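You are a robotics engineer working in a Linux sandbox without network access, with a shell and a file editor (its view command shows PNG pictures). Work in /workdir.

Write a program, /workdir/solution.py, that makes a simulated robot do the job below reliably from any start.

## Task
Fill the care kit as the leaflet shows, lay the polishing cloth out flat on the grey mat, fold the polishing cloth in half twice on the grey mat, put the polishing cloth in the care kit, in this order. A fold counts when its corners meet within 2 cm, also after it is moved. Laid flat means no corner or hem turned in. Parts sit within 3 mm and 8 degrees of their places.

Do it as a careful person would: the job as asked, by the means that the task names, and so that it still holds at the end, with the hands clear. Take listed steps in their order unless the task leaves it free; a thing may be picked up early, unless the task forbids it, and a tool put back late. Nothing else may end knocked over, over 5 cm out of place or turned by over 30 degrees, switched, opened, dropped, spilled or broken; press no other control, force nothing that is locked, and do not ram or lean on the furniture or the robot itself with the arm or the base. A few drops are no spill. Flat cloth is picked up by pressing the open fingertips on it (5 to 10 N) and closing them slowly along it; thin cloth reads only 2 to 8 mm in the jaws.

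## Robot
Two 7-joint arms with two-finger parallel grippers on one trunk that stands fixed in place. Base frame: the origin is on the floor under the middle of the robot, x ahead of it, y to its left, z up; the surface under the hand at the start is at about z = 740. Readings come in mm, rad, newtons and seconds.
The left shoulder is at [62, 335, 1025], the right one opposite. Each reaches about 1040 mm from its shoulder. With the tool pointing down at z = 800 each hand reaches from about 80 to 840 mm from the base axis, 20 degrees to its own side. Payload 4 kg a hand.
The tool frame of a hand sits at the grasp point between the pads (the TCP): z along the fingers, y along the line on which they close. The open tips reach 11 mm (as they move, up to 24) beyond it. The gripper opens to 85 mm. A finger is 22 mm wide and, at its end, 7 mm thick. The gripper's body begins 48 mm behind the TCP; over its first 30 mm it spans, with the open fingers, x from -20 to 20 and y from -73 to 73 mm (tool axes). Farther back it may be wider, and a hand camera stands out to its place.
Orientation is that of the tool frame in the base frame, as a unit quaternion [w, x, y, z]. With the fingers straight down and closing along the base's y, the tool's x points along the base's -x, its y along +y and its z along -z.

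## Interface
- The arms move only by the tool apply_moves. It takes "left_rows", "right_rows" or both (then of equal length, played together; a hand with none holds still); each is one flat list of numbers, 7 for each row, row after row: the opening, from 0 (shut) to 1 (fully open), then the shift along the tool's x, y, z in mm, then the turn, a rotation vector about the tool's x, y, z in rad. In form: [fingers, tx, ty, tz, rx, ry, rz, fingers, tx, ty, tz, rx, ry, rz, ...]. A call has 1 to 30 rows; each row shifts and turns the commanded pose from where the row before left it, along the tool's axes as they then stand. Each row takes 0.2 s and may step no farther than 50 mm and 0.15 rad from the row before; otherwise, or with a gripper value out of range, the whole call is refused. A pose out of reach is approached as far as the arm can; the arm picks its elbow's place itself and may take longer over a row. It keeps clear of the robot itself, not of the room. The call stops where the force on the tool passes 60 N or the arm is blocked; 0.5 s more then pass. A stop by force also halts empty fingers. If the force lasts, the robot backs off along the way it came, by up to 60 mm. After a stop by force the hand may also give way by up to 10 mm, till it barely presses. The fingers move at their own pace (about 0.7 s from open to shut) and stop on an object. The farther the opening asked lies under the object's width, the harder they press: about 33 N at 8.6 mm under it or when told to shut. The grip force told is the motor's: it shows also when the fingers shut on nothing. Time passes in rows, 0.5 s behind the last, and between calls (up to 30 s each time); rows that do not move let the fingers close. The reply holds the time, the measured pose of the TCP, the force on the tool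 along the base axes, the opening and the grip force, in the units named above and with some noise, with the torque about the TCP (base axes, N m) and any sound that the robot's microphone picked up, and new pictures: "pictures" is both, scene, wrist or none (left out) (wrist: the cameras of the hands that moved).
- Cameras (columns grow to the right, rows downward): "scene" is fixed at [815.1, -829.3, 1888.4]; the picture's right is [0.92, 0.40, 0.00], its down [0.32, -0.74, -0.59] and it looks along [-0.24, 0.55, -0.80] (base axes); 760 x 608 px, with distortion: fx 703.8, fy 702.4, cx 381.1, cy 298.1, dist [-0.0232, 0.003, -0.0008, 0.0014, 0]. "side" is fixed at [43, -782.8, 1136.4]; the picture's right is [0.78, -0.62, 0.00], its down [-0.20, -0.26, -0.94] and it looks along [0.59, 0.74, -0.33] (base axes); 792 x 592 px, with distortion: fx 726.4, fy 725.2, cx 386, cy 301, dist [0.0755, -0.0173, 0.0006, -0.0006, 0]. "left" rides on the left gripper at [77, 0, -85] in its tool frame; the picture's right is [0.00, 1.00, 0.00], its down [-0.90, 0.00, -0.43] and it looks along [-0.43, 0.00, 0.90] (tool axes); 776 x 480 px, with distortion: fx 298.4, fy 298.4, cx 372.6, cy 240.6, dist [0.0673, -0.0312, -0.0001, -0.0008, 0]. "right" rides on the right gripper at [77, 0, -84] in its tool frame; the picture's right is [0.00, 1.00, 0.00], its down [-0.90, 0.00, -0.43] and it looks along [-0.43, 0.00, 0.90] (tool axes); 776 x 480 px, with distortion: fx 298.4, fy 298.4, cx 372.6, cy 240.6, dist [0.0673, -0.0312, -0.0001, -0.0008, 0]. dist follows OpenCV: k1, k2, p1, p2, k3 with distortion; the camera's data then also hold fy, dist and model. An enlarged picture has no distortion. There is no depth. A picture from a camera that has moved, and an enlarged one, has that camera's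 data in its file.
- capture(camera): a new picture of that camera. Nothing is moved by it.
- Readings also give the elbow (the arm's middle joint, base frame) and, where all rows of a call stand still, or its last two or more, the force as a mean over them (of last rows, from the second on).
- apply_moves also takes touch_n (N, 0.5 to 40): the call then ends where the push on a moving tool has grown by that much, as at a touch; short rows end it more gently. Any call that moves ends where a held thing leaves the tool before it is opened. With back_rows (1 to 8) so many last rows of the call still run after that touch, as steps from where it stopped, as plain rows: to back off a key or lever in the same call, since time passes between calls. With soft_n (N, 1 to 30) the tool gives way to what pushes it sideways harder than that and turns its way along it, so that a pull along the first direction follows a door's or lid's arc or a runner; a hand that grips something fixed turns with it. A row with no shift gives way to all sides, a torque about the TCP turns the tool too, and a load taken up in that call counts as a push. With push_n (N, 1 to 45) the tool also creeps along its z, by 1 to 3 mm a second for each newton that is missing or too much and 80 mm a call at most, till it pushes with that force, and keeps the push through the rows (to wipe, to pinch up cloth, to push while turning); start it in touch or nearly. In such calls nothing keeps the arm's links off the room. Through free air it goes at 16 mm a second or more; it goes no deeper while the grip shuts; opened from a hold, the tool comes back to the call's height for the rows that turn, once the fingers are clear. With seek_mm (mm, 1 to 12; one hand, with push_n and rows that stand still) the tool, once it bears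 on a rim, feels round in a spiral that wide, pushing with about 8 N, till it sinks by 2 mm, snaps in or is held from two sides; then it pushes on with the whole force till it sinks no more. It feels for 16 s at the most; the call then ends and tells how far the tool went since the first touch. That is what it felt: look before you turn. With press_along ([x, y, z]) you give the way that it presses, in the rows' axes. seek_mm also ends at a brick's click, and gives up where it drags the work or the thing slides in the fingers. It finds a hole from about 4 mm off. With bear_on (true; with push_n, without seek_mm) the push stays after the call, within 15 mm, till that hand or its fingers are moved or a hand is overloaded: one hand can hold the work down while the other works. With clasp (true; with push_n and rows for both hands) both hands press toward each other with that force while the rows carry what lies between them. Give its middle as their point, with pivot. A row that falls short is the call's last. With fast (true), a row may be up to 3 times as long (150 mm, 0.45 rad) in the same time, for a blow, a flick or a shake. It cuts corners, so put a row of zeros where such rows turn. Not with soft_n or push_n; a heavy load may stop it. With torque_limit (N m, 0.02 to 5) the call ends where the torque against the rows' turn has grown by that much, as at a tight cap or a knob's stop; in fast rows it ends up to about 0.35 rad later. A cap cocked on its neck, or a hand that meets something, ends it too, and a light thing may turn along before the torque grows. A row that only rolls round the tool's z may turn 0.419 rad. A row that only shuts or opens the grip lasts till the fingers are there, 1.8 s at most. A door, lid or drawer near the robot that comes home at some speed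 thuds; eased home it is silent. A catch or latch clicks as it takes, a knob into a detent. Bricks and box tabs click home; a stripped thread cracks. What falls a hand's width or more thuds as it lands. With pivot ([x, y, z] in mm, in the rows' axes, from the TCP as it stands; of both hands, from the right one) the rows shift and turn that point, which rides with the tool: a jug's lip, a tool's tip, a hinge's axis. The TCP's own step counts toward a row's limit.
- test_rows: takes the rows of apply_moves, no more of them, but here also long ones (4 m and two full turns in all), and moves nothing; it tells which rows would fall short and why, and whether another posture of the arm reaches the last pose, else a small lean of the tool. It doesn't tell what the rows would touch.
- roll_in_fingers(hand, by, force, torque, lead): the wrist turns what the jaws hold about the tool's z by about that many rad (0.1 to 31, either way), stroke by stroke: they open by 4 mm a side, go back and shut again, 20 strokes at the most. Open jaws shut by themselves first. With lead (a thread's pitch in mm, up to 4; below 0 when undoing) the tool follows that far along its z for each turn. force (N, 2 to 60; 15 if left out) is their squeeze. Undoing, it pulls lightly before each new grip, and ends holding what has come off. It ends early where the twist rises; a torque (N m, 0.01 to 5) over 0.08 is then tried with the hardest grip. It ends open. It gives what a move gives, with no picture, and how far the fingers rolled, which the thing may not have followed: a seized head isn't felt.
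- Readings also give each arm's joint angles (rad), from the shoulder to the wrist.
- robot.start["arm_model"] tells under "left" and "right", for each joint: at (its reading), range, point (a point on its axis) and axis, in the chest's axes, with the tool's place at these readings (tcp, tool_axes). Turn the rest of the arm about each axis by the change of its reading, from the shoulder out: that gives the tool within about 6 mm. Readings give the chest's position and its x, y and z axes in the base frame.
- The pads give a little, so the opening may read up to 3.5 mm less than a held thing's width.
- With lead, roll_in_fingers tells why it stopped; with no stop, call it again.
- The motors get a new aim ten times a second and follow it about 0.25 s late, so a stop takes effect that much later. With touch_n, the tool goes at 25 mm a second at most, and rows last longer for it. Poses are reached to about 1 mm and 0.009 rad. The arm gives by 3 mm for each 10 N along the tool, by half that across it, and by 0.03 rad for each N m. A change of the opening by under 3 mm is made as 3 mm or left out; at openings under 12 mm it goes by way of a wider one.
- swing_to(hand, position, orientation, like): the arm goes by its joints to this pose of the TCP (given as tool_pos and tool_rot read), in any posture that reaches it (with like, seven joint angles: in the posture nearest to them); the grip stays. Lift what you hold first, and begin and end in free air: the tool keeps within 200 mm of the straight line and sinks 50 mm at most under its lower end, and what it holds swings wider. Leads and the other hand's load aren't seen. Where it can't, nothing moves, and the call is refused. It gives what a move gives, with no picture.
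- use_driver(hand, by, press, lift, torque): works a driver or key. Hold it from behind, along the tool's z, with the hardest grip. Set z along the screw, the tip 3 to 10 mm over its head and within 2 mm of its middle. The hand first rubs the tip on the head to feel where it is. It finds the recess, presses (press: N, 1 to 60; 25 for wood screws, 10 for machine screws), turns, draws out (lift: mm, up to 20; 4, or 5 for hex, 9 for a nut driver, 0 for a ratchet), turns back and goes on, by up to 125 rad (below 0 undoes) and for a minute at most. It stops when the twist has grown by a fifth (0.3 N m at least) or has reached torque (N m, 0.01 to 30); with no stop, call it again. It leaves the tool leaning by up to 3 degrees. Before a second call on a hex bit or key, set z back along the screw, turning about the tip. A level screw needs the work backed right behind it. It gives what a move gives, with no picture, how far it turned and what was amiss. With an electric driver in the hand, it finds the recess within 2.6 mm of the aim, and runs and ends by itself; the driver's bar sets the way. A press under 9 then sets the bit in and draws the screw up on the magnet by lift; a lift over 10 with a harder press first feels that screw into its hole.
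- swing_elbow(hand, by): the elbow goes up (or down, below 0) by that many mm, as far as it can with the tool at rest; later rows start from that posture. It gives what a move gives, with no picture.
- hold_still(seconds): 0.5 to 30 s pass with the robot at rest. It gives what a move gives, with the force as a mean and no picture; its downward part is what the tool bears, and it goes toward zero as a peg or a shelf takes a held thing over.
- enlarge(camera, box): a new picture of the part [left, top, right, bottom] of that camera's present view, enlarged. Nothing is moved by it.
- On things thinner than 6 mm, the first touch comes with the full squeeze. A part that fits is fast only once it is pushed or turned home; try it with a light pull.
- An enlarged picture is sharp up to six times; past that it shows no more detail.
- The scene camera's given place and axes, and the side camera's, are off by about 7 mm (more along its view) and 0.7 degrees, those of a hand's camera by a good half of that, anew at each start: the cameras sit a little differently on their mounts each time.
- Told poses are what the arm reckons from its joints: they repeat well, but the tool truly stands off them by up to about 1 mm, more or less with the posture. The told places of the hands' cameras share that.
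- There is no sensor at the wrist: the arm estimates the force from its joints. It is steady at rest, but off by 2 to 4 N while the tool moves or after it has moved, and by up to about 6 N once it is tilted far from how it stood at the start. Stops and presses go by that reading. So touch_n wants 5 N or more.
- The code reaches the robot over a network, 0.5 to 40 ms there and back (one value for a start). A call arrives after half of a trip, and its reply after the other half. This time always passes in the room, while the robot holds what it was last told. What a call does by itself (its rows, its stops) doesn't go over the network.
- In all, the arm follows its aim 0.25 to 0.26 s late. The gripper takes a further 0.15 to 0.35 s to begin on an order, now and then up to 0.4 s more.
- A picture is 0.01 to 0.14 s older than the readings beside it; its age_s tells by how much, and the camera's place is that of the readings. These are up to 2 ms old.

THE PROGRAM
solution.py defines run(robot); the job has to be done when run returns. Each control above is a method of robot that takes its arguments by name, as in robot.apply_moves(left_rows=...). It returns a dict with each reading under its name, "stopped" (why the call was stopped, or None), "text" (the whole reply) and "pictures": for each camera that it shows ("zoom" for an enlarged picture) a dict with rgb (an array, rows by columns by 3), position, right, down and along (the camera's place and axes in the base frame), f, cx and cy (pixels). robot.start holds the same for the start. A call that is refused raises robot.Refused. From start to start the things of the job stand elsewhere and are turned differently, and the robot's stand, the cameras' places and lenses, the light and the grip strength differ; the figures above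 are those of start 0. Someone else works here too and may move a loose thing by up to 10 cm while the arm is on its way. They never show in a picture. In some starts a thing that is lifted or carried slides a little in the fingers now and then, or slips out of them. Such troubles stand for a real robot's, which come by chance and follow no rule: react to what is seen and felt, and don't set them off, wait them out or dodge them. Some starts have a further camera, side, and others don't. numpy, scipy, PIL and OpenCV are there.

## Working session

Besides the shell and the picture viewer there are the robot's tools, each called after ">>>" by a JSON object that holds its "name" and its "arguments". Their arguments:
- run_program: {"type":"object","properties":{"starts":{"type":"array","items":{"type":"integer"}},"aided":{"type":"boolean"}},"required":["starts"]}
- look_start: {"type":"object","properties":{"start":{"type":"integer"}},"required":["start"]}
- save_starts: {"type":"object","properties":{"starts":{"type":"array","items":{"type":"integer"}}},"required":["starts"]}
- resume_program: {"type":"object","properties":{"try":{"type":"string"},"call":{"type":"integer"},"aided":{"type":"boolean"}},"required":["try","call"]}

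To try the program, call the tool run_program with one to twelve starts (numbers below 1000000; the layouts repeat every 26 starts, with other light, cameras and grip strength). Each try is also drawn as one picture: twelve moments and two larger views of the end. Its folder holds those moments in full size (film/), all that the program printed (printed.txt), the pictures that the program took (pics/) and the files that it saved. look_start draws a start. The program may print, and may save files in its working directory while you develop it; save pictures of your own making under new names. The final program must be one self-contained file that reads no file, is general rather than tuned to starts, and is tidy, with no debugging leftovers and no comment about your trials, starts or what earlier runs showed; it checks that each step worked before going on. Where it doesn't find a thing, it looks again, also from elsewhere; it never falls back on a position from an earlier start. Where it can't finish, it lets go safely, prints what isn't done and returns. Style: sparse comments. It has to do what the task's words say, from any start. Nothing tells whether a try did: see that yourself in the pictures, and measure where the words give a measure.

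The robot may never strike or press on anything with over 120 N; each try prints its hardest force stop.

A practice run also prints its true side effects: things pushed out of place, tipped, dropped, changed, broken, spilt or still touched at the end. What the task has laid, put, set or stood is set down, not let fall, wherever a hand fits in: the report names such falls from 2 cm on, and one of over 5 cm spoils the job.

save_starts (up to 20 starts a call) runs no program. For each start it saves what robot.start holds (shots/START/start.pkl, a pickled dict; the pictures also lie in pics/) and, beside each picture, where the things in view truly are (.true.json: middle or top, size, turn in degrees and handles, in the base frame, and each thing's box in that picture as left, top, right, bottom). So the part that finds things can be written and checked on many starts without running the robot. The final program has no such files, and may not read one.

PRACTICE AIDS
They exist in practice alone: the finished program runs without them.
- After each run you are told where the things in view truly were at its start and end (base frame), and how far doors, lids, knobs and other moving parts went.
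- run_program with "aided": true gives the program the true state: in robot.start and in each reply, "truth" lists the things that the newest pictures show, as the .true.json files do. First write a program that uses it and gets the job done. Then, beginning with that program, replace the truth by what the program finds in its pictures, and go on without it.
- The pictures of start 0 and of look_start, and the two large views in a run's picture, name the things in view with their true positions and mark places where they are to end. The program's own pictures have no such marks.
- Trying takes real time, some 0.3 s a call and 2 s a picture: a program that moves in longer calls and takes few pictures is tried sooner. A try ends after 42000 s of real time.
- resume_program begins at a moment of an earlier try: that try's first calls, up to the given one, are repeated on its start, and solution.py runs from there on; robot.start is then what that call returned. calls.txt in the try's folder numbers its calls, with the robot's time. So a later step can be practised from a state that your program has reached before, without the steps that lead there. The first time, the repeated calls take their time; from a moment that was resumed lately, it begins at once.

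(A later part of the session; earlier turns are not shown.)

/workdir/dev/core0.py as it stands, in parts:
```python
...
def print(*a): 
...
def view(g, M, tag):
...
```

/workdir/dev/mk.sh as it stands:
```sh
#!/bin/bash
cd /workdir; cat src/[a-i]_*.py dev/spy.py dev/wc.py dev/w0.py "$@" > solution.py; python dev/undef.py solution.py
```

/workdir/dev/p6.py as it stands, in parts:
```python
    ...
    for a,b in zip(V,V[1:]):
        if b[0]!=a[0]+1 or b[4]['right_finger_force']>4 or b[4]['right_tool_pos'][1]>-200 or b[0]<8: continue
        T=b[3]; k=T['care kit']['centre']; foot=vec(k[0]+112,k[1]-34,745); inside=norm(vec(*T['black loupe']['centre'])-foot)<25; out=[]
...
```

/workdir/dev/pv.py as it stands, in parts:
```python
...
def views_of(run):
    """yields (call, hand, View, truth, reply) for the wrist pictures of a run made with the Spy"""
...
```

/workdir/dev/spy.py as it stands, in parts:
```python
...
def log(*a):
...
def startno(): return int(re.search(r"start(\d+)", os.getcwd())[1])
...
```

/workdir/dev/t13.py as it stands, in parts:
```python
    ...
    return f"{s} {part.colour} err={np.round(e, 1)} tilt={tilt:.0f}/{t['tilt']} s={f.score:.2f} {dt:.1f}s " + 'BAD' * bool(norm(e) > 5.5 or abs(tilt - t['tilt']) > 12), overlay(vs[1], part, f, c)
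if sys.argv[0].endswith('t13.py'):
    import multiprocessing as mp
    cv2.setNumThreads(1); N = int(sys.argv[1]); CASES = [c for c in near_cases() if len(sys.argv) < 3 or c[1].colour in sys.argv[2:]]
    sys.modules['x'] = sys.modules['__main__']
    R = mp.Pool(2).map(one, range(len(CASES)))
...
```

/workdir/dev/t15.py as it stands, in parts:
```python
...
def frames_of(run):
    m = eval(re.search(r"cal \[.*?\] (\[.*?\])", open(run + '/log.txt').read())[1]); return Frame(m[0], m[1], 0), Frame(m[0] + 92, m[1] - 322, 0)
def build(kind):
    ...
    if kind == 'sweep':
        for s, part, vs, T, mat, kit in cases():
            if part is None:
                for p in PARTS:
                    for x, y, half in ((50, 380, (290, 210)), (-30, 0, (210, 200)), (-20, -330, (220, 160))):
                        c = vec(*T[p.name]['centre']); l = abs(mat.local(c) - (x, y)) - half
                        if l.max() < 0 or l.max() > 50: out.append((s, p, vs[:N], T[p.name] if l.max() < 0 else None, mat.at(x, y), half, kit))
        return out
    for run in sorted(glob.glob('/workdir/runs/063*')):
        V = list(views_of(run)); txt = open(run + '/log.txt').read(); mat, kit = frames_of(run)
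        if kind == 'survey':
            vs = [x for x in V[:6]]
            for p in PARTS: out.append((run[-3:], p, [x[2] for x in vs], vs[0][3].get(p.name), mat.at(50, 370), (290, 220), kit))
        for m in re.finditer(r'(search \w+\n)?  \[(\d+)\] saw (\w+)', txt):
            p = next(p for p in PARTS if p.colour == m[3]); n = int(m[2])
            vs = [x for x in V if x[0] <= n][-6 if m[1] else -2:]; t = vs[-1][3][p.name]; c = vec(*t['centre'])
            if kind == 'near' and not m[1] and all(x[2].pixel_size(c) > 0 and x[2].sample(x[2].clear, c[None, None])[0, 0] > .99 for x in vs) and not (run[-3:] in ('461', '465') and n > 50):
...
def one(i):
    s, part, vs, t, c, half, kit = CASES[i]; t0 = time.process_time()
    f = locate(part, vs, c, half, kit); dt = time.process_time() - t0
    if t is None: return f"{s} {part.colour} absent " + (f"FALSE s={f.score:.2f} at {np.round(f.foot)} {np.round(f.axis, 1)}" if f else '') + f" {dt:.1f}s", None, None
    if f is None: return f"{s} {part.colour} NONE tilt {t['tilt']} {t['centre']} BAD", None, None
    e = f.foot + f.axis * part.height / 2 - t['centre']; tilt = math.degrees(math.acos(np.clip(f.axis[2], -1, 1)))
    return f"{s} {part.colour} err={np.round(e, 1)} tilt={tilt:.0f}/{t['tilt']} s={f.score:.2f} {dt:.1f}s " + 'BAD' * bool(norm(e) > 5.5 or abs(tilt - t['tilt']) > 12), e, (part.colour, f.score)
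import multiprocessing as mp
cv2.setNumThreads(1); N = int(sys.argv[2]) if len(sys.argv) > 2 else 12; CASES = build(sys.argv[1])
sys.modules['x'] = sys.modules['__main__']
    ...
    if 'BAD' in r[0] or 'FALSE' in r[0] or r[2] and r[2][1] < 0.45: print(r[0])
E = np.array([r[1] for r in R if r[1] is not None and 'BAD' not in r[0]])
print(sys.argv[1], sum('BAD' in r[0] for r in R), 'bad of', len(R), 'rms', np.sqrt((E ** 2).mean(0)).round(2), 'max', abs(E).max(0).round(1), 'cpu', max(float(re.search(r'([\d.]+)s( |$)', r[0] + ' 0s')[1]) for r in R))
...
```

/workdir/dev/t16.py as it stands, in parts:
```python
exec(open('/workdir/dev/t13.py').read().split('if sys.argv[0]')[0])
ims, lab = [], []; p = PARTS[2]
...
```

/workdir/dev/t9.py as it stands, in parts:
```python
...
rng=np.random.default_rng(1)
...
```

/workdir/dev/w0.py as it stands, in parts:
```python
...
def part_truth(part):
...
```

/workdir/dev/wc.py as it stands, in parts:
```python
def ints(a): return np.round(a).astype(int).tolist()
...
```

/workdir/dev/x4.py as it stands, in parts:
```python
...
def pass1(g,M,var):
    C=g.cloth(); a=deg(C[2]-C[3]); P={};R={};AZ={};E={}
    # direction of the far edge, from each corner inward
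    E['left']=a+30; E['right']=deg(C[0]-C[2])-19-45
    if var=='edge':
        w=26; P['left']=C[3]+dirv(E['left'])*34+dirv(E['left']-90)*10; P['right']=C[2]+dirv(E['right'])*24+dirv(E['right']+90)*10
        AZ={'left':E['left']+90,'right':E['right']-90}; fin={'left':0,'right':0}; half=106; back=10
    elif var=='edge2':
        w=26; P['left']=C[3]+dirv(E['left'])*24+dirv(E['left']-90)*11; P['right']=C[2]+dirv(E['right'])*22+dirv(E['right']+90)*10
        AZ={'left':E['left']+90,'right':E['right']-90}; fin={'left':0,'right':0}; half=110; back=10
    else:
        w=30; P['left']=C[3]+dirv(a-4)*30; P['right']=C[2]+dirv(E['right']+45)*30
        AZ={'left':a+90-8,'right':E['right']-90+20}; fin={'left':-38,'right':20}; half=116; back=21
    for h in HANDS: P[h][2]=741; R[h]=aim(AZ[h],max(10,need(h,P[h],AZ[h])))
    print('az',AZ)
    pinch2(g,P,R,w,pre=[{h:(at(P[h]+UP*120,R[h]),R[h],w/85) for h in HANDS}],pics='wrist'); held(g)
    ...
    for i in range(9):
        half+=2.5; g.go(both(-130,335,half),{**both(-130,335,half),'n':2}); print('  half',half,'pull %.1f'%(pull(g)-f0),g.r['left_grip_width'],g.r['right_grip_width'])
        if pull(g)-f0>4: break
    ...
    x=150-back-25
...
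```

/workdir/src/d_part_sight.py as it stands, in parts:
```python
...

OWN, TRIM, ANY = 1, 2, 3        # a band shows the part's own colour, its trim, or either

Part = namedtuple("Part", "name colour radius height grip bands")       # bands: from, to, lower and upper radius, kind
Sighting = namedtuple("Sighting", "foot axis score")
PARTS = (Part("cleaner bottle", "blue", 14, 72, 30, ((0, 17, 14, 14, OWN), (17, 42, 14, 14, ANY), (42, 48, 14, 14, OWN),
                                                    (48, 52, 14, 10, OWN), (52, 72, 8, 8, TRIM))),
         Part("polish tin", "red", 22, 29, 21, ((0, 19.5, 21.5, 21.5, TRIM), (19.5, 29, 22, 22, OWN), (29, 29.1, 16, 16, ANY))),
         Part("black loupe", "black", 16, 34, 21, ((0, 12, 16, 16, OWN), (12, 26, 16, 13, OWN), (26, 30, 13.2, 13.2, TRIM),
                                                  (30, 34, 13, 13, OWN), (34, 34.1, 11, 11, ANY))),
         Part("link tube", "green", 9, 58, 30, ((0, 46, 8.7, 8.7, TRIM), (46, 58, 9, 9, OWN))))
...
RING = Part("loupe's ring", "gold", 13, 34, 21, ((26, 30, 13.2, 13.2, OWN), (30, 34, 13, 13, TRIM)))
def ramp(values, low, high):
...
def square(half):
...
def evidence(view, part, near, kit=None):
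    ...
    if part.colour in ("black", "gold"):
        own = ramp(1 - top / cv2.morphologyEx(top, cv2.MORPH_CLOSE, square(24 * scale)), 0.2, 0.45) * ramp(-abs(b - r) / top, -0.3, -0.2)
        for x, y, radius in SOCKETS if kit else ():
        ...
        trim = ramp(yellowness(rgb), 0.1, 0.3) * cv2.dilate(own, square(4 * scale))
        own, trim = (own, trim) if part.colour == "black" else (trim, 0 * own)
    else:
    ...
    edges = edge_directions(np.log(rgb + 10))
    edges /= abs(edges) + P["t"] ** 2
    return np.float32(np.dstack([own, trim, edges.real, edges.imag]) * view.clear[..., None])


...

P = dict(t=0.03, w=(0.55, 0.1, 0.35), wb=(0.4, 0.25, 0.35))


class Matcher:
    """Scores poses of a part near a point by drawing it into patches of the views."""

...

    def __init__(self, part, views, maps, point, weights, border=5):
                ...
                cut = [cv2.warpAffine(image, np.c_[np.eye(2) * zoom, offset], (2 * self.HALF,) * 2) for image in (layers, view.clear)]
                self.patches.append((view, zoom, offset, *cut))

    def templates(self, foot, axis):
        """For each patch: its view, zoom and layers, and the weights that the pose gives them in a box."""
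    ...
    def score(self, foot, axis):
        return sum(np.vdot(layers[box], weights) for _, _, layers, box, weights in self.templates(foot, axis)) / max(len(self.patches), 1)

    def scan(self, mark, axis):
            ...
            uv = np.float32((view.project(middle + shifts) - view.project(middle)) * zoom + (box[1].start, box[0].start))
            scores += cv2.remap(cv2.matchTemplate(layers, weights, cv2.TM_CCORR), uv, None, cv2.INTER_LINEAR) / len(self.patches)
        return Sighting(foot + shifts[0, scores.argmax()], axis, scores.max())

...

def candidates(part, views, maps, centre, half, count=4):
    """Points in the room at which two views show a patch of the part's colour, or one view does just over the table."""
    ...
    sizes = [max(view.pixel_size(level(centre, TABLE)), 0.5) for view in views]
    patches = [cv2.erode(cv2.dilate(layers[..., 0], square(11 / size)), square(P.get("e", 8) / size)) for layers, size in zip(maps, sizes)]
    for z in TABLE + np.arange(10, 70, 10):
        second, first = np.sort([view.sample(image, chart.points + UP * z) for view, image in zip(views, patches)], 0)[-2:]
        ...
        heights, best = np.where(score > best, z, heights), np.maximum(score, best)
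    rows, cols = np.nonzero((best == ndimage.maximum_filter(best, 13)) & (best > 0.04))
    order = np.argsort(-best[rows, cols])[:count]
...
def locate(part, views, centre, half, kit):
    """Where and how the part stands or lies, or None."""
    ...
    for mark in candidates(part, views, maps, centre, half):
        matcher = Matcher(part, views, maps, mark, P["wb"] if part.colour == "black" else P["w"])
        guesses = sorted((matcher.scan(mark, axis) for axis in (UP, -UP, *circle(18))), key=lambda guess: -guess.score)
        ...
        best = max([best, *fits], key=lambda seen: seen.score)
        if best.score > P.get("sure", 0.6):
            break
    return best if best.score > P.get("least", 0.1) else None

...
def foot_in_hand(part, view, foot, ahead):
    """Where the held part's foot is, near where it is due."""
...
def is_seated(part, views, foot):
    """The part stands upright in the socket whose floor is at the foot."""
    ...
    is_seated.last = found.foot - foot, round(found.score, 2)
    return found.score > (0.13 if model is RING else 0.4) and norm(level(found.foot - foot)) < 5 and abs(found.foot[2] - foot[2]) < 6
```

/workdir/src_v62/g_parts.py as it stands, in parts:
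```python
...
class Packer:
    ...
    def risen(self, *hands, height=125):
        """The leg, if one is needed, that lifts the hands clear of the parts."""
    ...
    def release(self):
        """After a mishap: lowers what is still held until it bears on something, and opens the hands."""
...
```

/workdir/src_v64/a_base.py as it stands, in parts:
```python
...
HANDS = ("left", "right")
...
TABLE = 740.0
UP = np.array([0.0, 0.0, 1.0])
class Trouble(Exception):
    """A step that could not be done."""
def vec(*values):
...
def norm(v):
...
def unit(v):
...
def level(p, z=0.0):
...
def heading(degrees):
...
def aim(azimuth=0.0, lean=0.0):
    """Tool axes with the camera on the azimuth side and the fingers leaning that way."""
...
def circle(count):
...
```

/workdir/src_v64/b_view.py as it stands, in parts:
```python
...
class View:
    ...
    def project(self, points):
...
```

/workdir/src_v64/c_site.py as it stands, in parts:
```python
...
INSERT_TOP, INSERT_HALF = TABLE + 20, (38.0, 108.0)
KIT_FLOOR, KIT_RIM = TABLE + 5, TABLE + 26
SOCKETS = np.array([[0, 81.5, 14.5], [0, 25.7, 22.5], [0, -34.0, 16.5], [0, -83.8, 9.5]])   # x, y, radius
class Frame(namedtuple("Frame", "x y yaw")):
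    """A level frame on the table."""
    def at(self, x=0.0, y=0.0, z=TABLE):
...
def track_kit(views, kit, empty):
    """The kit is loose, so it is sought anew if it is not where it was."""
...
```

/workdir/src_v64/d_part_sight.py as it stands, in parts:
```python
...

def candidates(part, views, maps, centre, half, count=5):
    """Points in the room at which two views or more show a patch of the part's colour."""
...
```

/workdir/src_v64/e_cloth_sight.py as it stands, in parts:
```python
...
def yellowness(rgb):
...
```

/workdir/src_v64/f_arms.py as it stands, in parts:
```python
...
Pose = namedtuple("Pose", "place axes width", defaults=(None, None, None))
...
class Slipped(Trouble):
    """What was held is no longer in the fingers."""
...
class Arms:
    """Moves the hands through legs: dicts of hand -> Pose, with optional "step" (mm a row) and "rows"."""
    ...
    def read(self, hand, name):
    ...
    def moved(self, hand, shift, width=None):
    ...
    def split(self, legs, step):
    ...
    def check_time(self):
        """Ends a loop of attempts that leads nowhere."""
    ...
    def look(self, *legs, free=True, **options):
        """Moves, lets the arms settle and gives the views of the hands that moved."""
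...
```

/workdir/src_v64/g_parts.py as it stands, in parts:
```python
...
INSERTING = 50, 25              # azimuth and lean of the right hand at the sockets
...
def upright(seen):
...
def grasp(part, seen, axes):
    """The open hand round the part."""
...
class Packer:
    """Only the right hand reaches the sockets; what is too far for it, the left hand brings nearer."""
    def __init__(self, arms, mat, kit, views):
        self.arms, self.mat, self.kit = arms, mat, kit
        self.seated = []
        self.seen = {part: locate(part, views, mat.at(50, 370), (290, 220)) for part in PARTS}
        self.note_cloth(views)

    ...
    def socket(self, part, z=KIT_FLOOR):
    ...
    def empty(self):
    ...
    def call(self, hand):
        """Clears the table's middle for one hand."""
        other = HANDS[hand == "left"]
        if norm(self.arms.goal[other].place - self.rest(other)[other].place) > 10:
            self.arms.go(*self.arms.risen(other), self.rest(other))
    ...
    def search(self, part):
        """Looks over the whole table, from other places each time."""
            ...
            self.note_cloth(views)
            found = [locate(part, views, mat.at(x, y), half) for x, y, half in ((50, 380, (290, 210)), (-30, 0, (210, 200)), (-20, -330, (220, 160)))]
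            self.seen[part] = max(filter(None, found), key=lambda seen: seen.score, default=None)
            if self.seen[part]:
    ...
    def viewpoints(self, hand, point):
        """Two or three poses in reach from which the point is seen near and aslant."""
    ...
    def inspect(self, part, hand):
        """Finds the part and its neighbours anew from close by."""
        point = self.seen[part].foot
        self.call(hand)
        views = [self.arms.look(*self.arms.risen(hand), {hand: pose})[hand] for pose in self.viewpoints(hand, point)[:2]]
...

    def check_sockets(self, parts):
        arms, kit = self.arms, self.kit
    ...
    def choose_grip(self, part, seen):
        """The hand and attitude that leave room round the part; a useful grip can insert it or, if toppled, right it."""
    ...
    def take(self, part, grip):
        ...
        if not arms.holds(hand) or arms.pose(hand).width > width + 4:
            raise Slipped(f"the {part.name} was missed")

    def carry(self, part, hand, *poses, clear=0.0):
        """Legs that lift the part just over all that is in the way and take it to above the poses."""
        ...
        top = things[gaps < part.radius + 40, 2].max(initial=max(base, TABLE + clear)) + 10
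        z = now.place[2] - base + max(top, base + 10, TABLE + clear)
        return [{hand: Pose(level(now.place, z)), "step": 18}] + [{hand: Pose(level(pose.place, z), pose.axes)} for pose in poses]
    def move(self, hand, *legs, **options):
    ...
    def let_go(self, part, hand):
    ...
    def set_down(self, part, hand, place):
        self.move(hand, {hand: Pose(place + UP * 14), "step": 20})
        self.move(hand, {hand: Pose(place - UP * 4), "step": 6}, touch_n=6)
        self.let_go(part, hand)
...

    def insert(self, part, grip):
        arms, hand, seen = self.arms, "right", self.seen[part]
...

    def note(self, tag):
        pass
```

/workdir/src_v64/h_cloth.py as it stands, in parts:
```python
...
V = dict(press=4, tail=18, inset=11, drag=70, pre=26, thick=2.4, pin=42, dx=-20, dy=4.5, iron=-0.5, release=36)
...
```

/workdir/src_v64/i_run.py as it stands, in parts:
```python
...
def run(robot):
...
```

View /workdir/view/z.png

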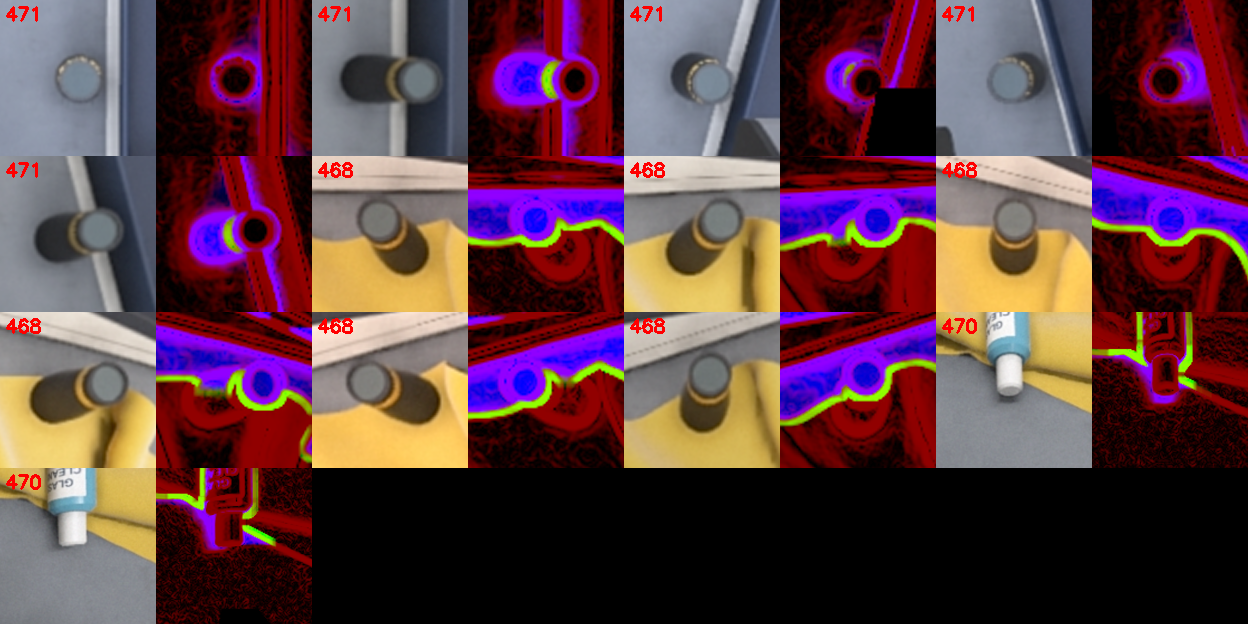

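```bash
cd /workdir && python - <<'E'
s = open('src/d_part_sight.py').read()
old = s[s.index('        own = ramp(1 - top / cv2.morph'):s.index('        own, trim = (own, trim)')]
new = '''        ground = np.minimum(cv2.morphologyEx(top, cv2.MORPH_CLOSE, square(24 * scale)), P.get("g", 0.68) * np.percentile(top, 90))
        own = ramp(1 - top / ground, 0.2, 0.45) * ramp(np.minimum(r - b, np.minimum(b - r + 0.25 * top, 2 * (r - g))) / top, -0.3, -0.2)
        for x, y, radius in SOCKETS if kit else ():
            cv2.fillConvexPoly(own, np.int32(view.project(kit.at(x, y, INSERT_TOP) + circle(24) * (radius + 2))), 0)
        yellow = ramp(yellowness(rgb), 0.1, 0.3)
        trim = (yellow - cv2.morphologyEx(yellow, cv2.MORPH_OPEN, square(5 * scale))) * cv2.dilate(own, square(4 * scale))
'''
s = s.replace(old, new); open('src/d_part_sight.py', 'w').write(s)
t = open('dev/t15.py').read().replace("CASES = build(sys.argv[1])", "CASES = [c for c in build(sys.argv[1]) if len(sys.argv) < 4 or c[1].colour in sys.argv[3:]]").replace('''f"{s} {part.colour} absent "''', '''f"{s} {part.colour} absent near {np.round(c)} "''').replace("E = np.array([r[1] for r in R if r[1] is not None and 'BAD' not in r[0]])", "E = np.array([r[1] for r in R if r[1] is not None and 'BAD' not in r[0]] or [[0, 0, 0]])")
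open('dev/t15.py', 'w').write(t)
E
export OMP_NUM_THREADS=1; python dev/t13.py 2 black; for k in near survey search sweep absent; do python dev/t15.py $k $([ $k = sweep ] && echo 6 || echo 2) black | grep -v "FALSE s=0.[12]"; done
```

```text
470 black err=[-1.8  0.2  0. ] tilt=0/0 s=0.68 1.3s 
471 black err=[-0.9 -1.4  0. ] tilt=0/0 s=0.59 3.0s 
472 black err=[-0.4  2.1 -1. ] tilt=0/2 s=0.63 1.2s 
473 black err=[-0.3 -0.1  0. ] tilt=0/0 s=0.72 1.1s 
474 black err=[ 0.8 -0.3 -0.9] tilt=0/0 s=0.56 3.0s 
475 black err=[0.  0.3 0. ] tilt=0/0 s=0.55 3.2s 
476 black err=[-0.5  1.7  1.7] tilt=92/98 s=0.65 1.3s 
477 black err=[-1.   0.1  1.9] tilt=93/98 s=0.73 1.3s 
461/58 black err=[-0.9 -0.5  1.7] tilt=93/98 s=0.65 1.4s 
461/67 black err=[-2. -1.  2.] tilt=94/98 s=0.73 1.5s 
461/71 black err=[-2.4 -1.2  2.4] tilt=95/98 s=0.68 1.4s 
461/74 black err=[-2.2 -0.9  1.9] tilt=93/98 s=0.69 1.5s 
461/101 black err=[-2.9 -0.4  1.7] tilt=92/98 s=0.68 1.6s 
461/109 black err=[-0.6 -0.9  1.6] tilt=92/98 s=0.67 1.7s 
461/112 black err=[-2.2 -0.5  2.1] tilt=94/98 s=0.62 1.5s 
461/120 black err=[-3.7 -0.8  1.3] tilt=91/98 s=0.65 1.2s 
461/128 black err=[-2.6  0.4  1. ] tilt=90/98 s=0.63 1.4s 
0 bad of 17
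465/45 black err=[-1.   0.1  0.2] tilt=0/0 s=0.43 3.6s 
near 0 bad of 19 rms [0.62 0.74 0.04] max [1.2 1.8 0.2] cpu 3.6
black [0.43 0.65 0.67 0.69]
survey 0 bad of 12 rms [1.01 0.84 0.23] max [3.  1.6 0.8] cpu 7.3
black [0.55 0.58 0.61 0.71]
461/56 black err=[193.3 -31.5   6.8] tilt=83/98 s=0.37 7.6s BAD
461/90 black absent near [ 645. -240.  740.] FALSE s=0.38 at [ 874. -138.  760.] [-0.2  1.   0.2] 7.0s
search 1 bad of 33 rms [0.45 1.56 0.91] max [0.9 3.  1.6] cpu 8.3
black [0.48 0.49 0.5  0.68]
468 black NONE tilt 1 [750.0, -28.0, 758.0] BAD
477 black absent near [ 595. -392.  740.] FALSE s=0.41 at [ 830. -289.  772.] [-0.2 -1.   0.1] 3.5s
sweep 1 bad of 25 rms [0.68 0.78 0.88] max [1.7 1.8 2.1] cpu 5.9
black [0.51 0.53 0.58 0.7 ]
470 black absent near [777.   6. 755.] FALSE s=0.38 at [889.  90. 771.] [-0.1 -1.   0. ] 1.9s
470 black absent near [571. 231. 749.] FALSE s=0.54 at [649. 122. 757.] [ 1.  0. -0.] 0.6s
absent 0 bad of 16 rms [0. 0. 0.] max [0 0 0] cpu 2.1
```

```bash
cd /workdir && python - <<'E'
s = open('src/d_part_sight.py').read()
s = s.replace('''    patches = [cv2.erode(cv2.dilate(layers[..., 0], square(11 / size)), square(P.get("e", 8) / size)) for layers, size in zip(maps, sizes)]
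''', '''    patches = [cv2.erode(cv2.dilate(layers[..., 0], square(11 / size)), square(8 / size)) * (0.4 + 0.6 * cv2.dilate(layers[..., 1], square(24 / size)))
               for layers, size in zip(maps, sizes)]
''').replace('count=4)', 'count=5)').replace('(best > 0.04)', '(best > 0.03)')
s = s.replace('/ max(len(self.patches), 1)', '/ self.count').replace('cv2.INTER_LINEAR) / len(self.patches)', 'cv2.INTER_LINEAR) / self.count')
s = s.replace('''                self.patches.append((view, zoom, offset, *cut))
''', '''                self.patches.append((view, zoom, offset, *cut))
        self.count = max(len(self.patches), min(len(views), 2))
''')
open('src/d_part_sight.py', 'w').write(s)
E
export OMP_NUM_THREADS=1; python dev/t13.py 2 | grep "BAD\|bad\|s=0.[0-4]"; for k in search sweep absent; do python dev/t15.py $k $([ $k = sweep ] && echo 6 || echo 2) black | grep -v "FALSE s=0.[12]"; done; python dev/t15.py search 2 red
```

```text
477 red err=[ 0.1 -2.5 -2.5] tilt=180/175 s=0.47 1.0s 
0 bad of 43
461/81 black absent near [ 645. -240.  740.] FALSE s=0.38 at [ 873. -140.  760.] [-0.1  1.   0.1] 9.7s
461/90 black absent near [ 645. -240.  740.] FALSE s=0.38 at [ 874. -139.  760.] [-0.2  1.   0.1] 9.1s
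461/99 black absent near [ 645. -240.  740.] FALSE s=0.37 at [ 875. -139.  759.] [-0.1  1.   0.2] 9.2s
search 0 bad of 33 rms [0.41 1.48 1.02] max [0.7 3.1 1.8] cpu 9.7
black [0.48 0.49 0.54 0.67]
468 black err=[-1.1 -1.3 -0. ] tilt=0/1 s=0.42 9.2s 
477 black absent near [ 595. -392.  740.] FALSE s=0.41 at [ 830. -289.  772.] [-0.2 -1.   0.1] 6.7s
sweep 0 bad of 25 rms [0.72 0.81 0.9 ] max [1.7 1.6 2.2] cpu 10.3
black [0.42 0.51 0.55 0.7 ]
470 black absent near [777.   6. 755.] FALSE s=0.38 at [889.  90. 771.] [-0.1 -1.   0. ] 3.9s
absent 0 bad of 16 rms [0. 0. 0.] max [0 0 0] cpu 3.9
458/40 red err=[ 3.  -0.6  0.5] tilt=180/180 s=0.41 2.5s 
458/43 red err=[ 2.1 -0.5  0.5] tilt=180/180 s=0.38 2.6s 
search 0 bad of 6 rms [2.24 1.11 0.5 ] max [3.  2.1 0.5] cpu 2.8
red [0.38 0.39 0.44 0.75]
```

```bash
cd /workdir && cat > dev/t17.py <<'E'
exec(open('/workdir/dev/t13.py').read().split('if sys.argv[0]')[0])
def one(run):
    out = []; V = list(views_of(run)); txt = open(run + '/log.txt').read()
    m = eval(re.search(r"cal \[.*?\] (\[.*?\])", txt)[1]); kit = Frame(m[0] + 92, m[1] - 322, 0)
    for i, (n, h, v, T, r) in enumerate(V):
        if h != 'right': continue
        p = vec(*r['right_tool_pos'])
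        if 14 < r['right_grip_width'] < 50 and r['right_finger_force'] > 5 and p[2] > 780:
            part = min(PARTS, key=lambda q: norm(vec(*T[q.name]['centre']) - p)); t = T[part.name]
            w, x, y, z = r['right_tool_rot']; axes = Rotation.from_quat([x, y, z, w]).as_matrix()
            due = p - grasp(part, Sighting(np.zeros(3), UP, 1), axes).place; true = vec(*t['centre']) - UP * part.height / 2
            f = foot_in_hand(part, v, due, unit(level(axes[:, 0])))
            out.append(('hand', part.colour, run[-3:], n, f - true, true - due, t['tilt']))
        if abs(p[2] - 890) < 2 and norm(level(p - kit.at(-125, 20))) < 25 and V[i - 1][0] == n - 1 and n > 9:
            vs = [V[i - 1][2], v]; done = [q for q in PARTS if q.name in T and norm(level(vec(*T[q.name]['centre']) - kit.at(*SOCKETS[PARTS.index(q), :2]))) < 20]
            k = track_kit(vs, kit, [j for j, q in enumerate(PARTS) if q not in done]) or kit
            for j, q in enumerate(PARTS):
                ok = is_seated(q, vs, k.at(*SOCKETS[j, :2], KIT_FLOOR)); out.append(('seat', q.colour, run[-3:], n, bool(ok), q in done, *is_seated.last))
    return out
import multiprocessing as mp
cv2.setNumThreads(1); sys.modules['x'] = sys.modules['__main__']
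R = sum(mp.Pool(2).map(one, sorted(glob.glob('/workdir/runs/063*') + glob.glob('/workdir/runs/044*'))), [])
np.set_printoptions(precision=2, suppress=True)
for p in PARTS:
    H = [r for r in R if r[:2] == ('hand', p.colour)]; E = np.array([r[4] for r in H])
    print(p.colour, len(H), 'mean', E.mean(0), 'sd', E.std(0), 'max', abs(E).max(0), 'true offset sd', np.array([r[5] for r in H]).std(0))
    for r in H:
        if abs(r[5]).max() > 3 or r[6] > 3: print('   ', r)
    for want in (True, False):
        S = [r for r in R if r[:2] == ('seat', p.colour) and r[5] == want]
        if S: print('   seated' if want else '   empty', len(S), 'wrong', [r[2:] for r in S if r[4] != want], 'score', min(r[7] for r in S), max(r[7] for r in S), 'offset', abs(np.array([r[6] for r in S])).max(0))
E
OMP_NUM_THREADS=1 python dev/t17.py
```

```text
blue 16 mean [ 0.08 -0.45  0.68] sd [1.13 0.78 1.32] max [3.67 1.82 4.07] true offset sd [0.55 0.7  1.32]
    ('hand', 'blue', '456', 21, array([ 1.46, -0.1 ,  4.07]), array([-0.68, -0.93, -4.07]), 1)
   seated 68 wrong [] score 0.59 0.66 offset [1.33 2.14 4.17]
red 15 mean [ 0.16 -0.06  0.38] sd [0.86 0.57 1.35] max [1.8  1.42 4.09] true offset sd [0.77 0.77 1.35]
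    ('hand', 'red', '460', 51, array([ 0.27, -0.25,  4.09]), array([ 0.5 ,  1.53, -4.09]), 0)
   seated 52 wrong [] score 0.7 0.73 offset [1.36 1.92 1.56]
   empty 16 wrong [] score -0.0 -0.0 offset [2.5 2.5 5. ]
black 15 mean [0.09 0.04 0.67] sd [0.54 0.93 2.78] max [ 1.06  2.5  10.27] true offset sd [0.49 0.66 2.78]
    ('hand', 'black', '465', 34, array([ 1.06,  2.5 , 10.27]), array([ -0.14,  -0.46, -10.27]), 1)
   seated 37 wrong [] score 0.15 0.22 offset [2.11 1.85 2.87]
   empty 31 wrong [] score 0.0 0.0 offset [ 6.44 25.22  5.  ]
green 14 mean [-0.08  0.1  -0.1 ] sd [0.78 0.82 1.13] max [2.  1.8 2.4] true offset sd [0.63 0.75 1.13]
   seated 23 wrong [] score 0.65 0.69 offset [1.97 2.11 2.82]
   empty 45 wrong [] score -0.0 -0.0 offset [2.5 2.5 5. ]
```

```bash
cd /workdir && python - <<'E'
s = open('src/d_part_sight.py').read()
s = s.replace('P.get("g", 0.68)', '0.68').replace('P["t"] ** 2', '0.001').replace('P = dict(t=0.03, w=(0.55, 0.1, 0.35), wb=(0.4, 0.25, 0.35))\n\n\n', '')
s = s.replace('P["wb"] if part.colour == "black" else P["w"]', '(0.4, 0.25, 0.35) if part.colour == "black" else (0.55, 0.1, 0.35)')
s = s.replace('P.get("sure", 0.6)', 'SURE').replace('P.get("least", 0.1)', '0.36').replace('(0.13 if model is RING', '(0.1 if model is RING')
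s = s.replace('OWN, TRIM, ANY = 1, 2, 3        # a band shows the part\'s own colour, its trim, or either\n', 'OWN, TRIM, ANY = 1, 2, 3        # a band shows the part\'s own colour, its trim, or either\nSURE = 0.56                     # a match this good needs no further look\n')
s = s.replace('"""Scores poses of a part near a point by drawing it into patches of the views."""', '"""Scores poses of a part near a point by drawing it into patches of the views; weights: own colour, trim, outline."""')
open('src/d_part_sight.py', 'w').write(s)

s = open('src/g_parts.py').read()
s = s.replace('''        self.seated = []
        self.seen = {part: locate(part, views, mat.at(50, 370), (290, 220)) for part in PARTS}
''', '''        self.seated, self.hand, self.taken = [], "right", None
        self.seen = {part: locate(part, views, mat.at(50, 370), (290, 220), kit) for part in PARTS}
''')
s = s.replace('''        other = HANDS[hand == "left"]
        if norm(self.arms.goal[other]''', '''        self.hand, other = hand, HANDS[hand == "left"]
        if norm(self.arms.goal[other]''')
s = s.replace('''            found = [locate(part, views, mat.at(x, y), half) for x, y, half in ((50, 380, (290, 210)), (-30, 0, (210, 200)), (-20, -330, (220, 160)))]
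''', '''            self.kit = track_kit(views[1::2], self.kit, self.empty()) or self.kit
            found = [locate(part, views, mat.at(x, y), half, self.kit)
                     for x, y, half in ((50, 380, (290, 210)), (-45, 0, (190, 200)), (-45, -330, (190, 160)))]
''')
old = s[s.index('        point = self.seen[part].foot\n'):s.index('    def check_sockets')]
s = s.replace(old, '''        point, views = self.seen[part].foot, []
        self.call(hand)
        for pose in self.viewpoints(hand, point):
            views.append(self.arms.look(*self.arms.risen(hand), {hand: pose})[hand])
            self.seen[part] = locate(part, views, point, (130, 130), self.kit) if len(views) > 1 else None
            if self.seen[part] and self.seen[part].score > SURE:
                break
        for other, seen in self.seen.items():
            if other is not part and other not in self.seated and seen and norm(seen.foot - point) < 180:
                found = locate(other, views, seen.foot, (110, 110), self.kit)
                self.seen[other] = found if found and found.score > SURE else seen

''')
s = s.replace('''            raise Slipped(f"the {part.name} was missed")
''', '''            raise Slipped(f"the {part.name} was missed")
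        self.taken = arms.goal[hand]
''')
s = s.replace('z = now.place[2] - base + max(top, base + 10, TABLE + clear)', 'z = max(now.place[2], self.taken.place[2] - base + top)')
s = s.replace('''        self.move(hand, {hand: Pose(place + UP * 14), "step": 20})
''', '''        self.move(hand, {hand: Pose(place + UP * 18), "step": 20})
''')
old = s[s.index('    def insert('):s.index('    def note(self')]
s = s.replace(old, '''    def line_up(self, part, sag, approach=False):
        """Holds the part before its socket and looks at both; gives the way from the part's foot to the hand."""
        arms, hand = self.arms, "right"
        for attempt in range(3):
            kit, axes = self.kit, aim(self.kit.yaw + INSERTING[0], INSERTING[1])
            reach = grasp(part, Sighting(np.zeros(3), UP, 1.0), axes).place + UP * sag
            before = Pose(self.socket(part, INSERT_TOP + 22) - heading(kit.yaw) * 70 + reach, axes)
            self.move(hand, *(self.carry(part, hand, before) if approach and not attempt else []), {hand: before, "step": 20})
            view = arms.look({hand: Pose()}, holding=[hand])[hand]
            self.kit = track_kit([view], kit, self.empty()) or kit
            if norm(self.kit.at() - kit.at()) < 15:
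                break
        place = arms.pose(hand).place
        return place - foot_in_hand(part, view, place - reach, unit(level(axes[:, 0])))

    def insert(self, part, grip):
        """An early touch means that the part has slid down in the fingers; one that won't go in is taken back."""
        arms, hand, sag = self.arms, "right", 0.0

        def depth():
            return INSERT_TOP + reach[2] - arms.pose(hand).place[2]

        self.take(part, grip)
        for attempt in range(2):
            reach = self.line_up(part, sag, attempt == 0)
            self.move(hand, {hand: Pose(self.socket(part, INSERT_TOP + 22) + reach), "step": 24}, {hand: Pose(self.socket(part, INSERT_TOP + 14) + reach)})
            self.move(hand, {hand: Pose(self.socket(part, KIT_FLOOR - 3) + reach), "step": 5}, touch_n=8)
            self.note(f"inhand {reach - grasp(part, Sighting(np.zeros(3), UP, 1.0), arms.goal[hand].axes).place} depth {depth():.1f}")
            if depth() > -2.5:
                break
            sag -= depth()
            self.move(hand, {hand: arms.moved(hand, UP * 22), "step": 12})
        press = {"push_n": 10, "press_along": (arms.goal[hand].axes.T @ -UP).tolist()}
        if -2.5 < depth() < 12:
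            self.move(hand, {hand: Pose(), "rows": 5}, **press)
        if -2.5 < depth() < 4:
            self.move(hand, {hand: Pose(), "rows": 8}, seek_mm=5, **press)
        if depth() < 4:
            self.move(hand, {hand: arms.moved(hand, UP * 25), "step": 12})
            self.move(hand, *self.carry(part, hand, self.taken))
            self.set_down(part, hand, self.taken.place)
        else:
            self.let_go(part, hand)
            self.check_sockets(self.seated + [part])

    def advance(self, part):
        if self.seen[part] is None or not self.choose_grip(part, self.seen[part]):
            self.search(part)
        before = self.seen[part]
        grip = self.choose_grip(part, before)
        if grip is None:
            raise Trouble(f"the {part.name} is out of reach")
        self.inspect(part, grip.hand)
        seen = self.seen[part]
        again = seen and self.choose_grip(part, seen)
        if again and again.hand == grip.hand and norm(seen.foot - before.foot) < 40:
            (self.insert if upright(seen) and again.useful else self.shift)(part, again)

    def recover(self, part):
        """A lost part is first sought below the hand; near its socket, it may have gone in."""
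        self.seen[part] = Sighting(level(self.arms.goal[self.hand].place, TABLE), UP, 0.0)
        self.arms.release()
        if norm(self.seen[part].foot - self.socket(part)) < 100:
            self.check_sockets(self.seated + [part])

    def fill(self):
        mishap = False
        while len(self.seated) < len(PARTS):
            self.arms.check_time()
            try:
                (self.recover if mishap else self.advance)(PARTS[self.empty()[0]])
                mishap = False
            except (Slipped, Blocked):
                mishap = True

''')
open('src/g_parts.py', 'w').write(s)
E
cat dev/w2.py; cat dev/t9.py | head -60
```

```text
def run(robot):
    robot = Spy(robot); arms = Arms(robot); mat, kit, views = survey(arms)
    try:
        Packer(arms, mat, kit, views).fill(); log('DONE', arms.reply['t'])
    except Trouble as e:
        log('TROUBLE', repr(e)); say(arms, 'trouble', *HANDS); arms.go({h: Pose() for h in HANDS}, pictures='both')
# dry run of the parts stage with true places instead of pictures
import sys,os,time,inspect; sys.path.insert(0,'/workdir/dev')
from fake import Fake
from truth import start,truth
os.makedirs('/tmp/start0',exist_ok=True); os.chdir('/tmp/start0'); open('log.txt','w')
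exec(''.join(open('/workdir/src/'+f).read() for f in sorted(os.listdir('/workdir/src')) if f[0]<'j'))
W={}
def cloth_mask(views,chart):
    m=np.zeros(chart.points.shape[:2],np.uint8); C=np.array(T['polishing cloth']['corners']+T['polishing cloth']['own_corners'])[:,:2]
    cv2.fillConvexPoly(m,cv2.convexHull(np.int32((C-chart.origin[:2])/chart.cell)[:,::-1].copy()),1); return m
def locate(part,views,centre,half):
    s=W[part]; return s if (abs(s.foot-centre)[:2]<half).all() else None
track_kit=lambda v,k,e:k
foot_in_hand=lambda p,v,f,a:f
def is_seated(p,v,f): W[p]=Sighting(f,UP,1); return True
class F(Fake):
    def apply_moves(s,**k):
        for h in HANDS:
            rows=k.get(h+'_rows')
            if not rows: continue
            p=np.array(s.r[h+'_tool_pos']); q=s.r[h+'_tool_rot']; A=Rotation.from_quat([*q[1:],q[0]]); L=[]
            for w in np.reshape(rows,(-1,7)):
                p=p+A.apply(w[1:4]); A=A*Rotation.from_rotvec(w[4:]); L.append(stretch(h,Pose(p,A.as_matrix())))
            if max(L)>712 or min(L)<280: print('   reach',h,int(min(L)),int(max(L)),[f.function for f in inspect.stack()[2:6]])
        k.pop('pictures',None); r=Fake.apply_moves(s,**k); r['left_finger_force']=r['right_finger_force']=20; return r
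Arms.look=lambda self,*legs,free=True,**o:(self.go(*legs,**o),{h:None for h in HANDS})[1]
Arms.ease=lambda self:None
_shift=Packer.shift
def shift(self,part,grip):
    _shift(self,part,grip); W[part]=self.seen[part]; OUT.append(f"{grip.hand[0]}{grip.azimuth:.0f}/{grip.lean}/{grip.room:.0f}>{np.round(self.mat.local(W[part].foot)).astype(int)}")
Packer.shift=shift
_ins=Packer.insert
def ins(self,part,grip): _ins(self,part,grip); OUT.append(f"IN-{part.colour[:3]}{grip.azimuth:.0f}/{grip.room:.0f}")
Packer.insert=ins
rng=np.random.default_rng(1)
for s in range(26):
    T=truth(s); mx,my=T['grey mat_top']['top'][:2]; rb=F(start(s)); arms=Arms(rb); mat=Frame(mx,my,0); kit=Frame(mx+92,my-322,0); OUT=[]
    for h in HANDS: arms.swing(h,Pose(vec(520,SIDE[h]*230,1000),aim(0,28)))
    for p in PARTS: W[p]=Sighting(level(T[p.name]['centre'],740),UP,1)
    if len(sys.argv)>1:
        p=PARTS[s%4]; ax=heading(rng.uniform(0,360)) if s%7 else -UP; W[p]=Sighting(mat.at(rng.uniform(-170,100),rng.uniform(-380,200))+UP*sink(p,ax),ax,1); OUT.append(f"{np.round(mat.local(W[p].foot))} {bearing(-ax):.0f}")
    t=time.time()
    try: Packer(arms,mat,kit,[]).fill()
    except Trouble as e: OUT.append(repr(e))
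    print(s,rb.r['t'],'cpu %.1f'%(time.time()-t),*OUT)
```

```bash
cd /workdir && sed -i 's/def locate(part,views,centre,half):/def locate(part,views,centre,half,kit):/' dev/t9.py && python dev/t9.py | cut -c1-200 | head -8 && cat > dev/w5.py <<'E'
PATIENCE = 620
DROPPED = []
_carry, _move = Packer.carry, Packer.move
def carry(self, part, hand, *poses, **k):
    self.carrying = part if poses[-1].place[1] < self.mat.y - 150 and part not in DROPPED else None
    return _carry(self, part, hand, *poses, **k)
def move(self, hand, *legs, **options):
    part, self.carrying = getattr(self, 'carrying', None), None
    if part is None: return _move(self, hand, *legs, **options)
    DROPPED.append(part); rng = np.random.default_rng(startno() * 4 + PARTS.index(part))
    path = self.arms.split(legs, 30); k = int(rng.integers(3, len(path) - 1))
    path = [{hand: e[hand]._replace(width=2 * part.radius + 12) if i >= k else e[hand]} for i, e in enumerate(path[:k + 3])]
    self.arms.go(*path, {hand: Pose(), "rows": 2}, pictures='wrist'); log(f'[{self.arms.robot.n}] FORCED DROP', part.colour, ints(self.arms.goal[hand].place), part_truth(part))
    raise Slipped('forced')
Packer.carry, Packer.move = carry, move
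_go = Arms.go
def go(self, *a, **k):
    try: return _go(self, *a, **k)
    except Trouble as e: log('   MISHAP', repr(e)[:170]); raise
Arms.go = go
E
dev/mk.sh dev/w2.py dev/w5.py
```

```text
0 119.5 cpu 0.6 IN-blu42/43 IN-red48/67 l-4/20/99>[-75 230] IN-bla47/99 l2/20/99>[-75 230] IN-gre47/99
1 134.5 cpu 0.7 l-2/20/51>[-175  230] IN-blu49/83 l7/20/99>[-175  230] IN-red49/79 IN-bla43/22 l-4/20/99>[-175  230] IN-gre49/99
2 135.0 cpu 0.4 IN-blu52/99 l-7/20/37>[-125  230] IN-red49/99 l-2/20/99>[-125  230] IN-bla49/99 l1/20/99>[-125  230] IN-gre49/99
3 149.8 cpu 0.8 l-8/20/26>[-175  230] IN-blu49/99 l-3/20/36>[-175  230] IN-red49/99 l4/20/99>[-175  230] IN-bla49/99 l-5/20/99>[-175  230] IN-gre49/99
4 118.5 cpu 0.5 IN-blu51/32 l-3/20/74>[-125  230] IN-red55/68 IN-bla48/89 l7/20/99>[-75 230] IN-gre52/99
5 118.3 cpu 0.5 IN-blu58/73 l-7/20/97>[-25 230] IN-red49/58 l8/20/99>[-50 230] IN-bla50/46 IN-gre57/99
6 117.4 cpu 0.5 l6/20/50>[-75 105] IN-blu42/99 IN-red50/43 IN-bla58/99 l1/20/99>[-75 230] IN-gre49/99
7 104.2 cpu 0.3 IN-blu57/99 IN-red55/64 IN-bla48/99 l-11/20/99>[-25 230] IN-gre47/99
NO ATTRIBUTE CELL 381
NO ATTRIBUTE CELL 384
NO ATTRIBUTE HALF 385
NO ATTRIBUTE HALF 396
NO ATTRIBUTE HALF 386
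```

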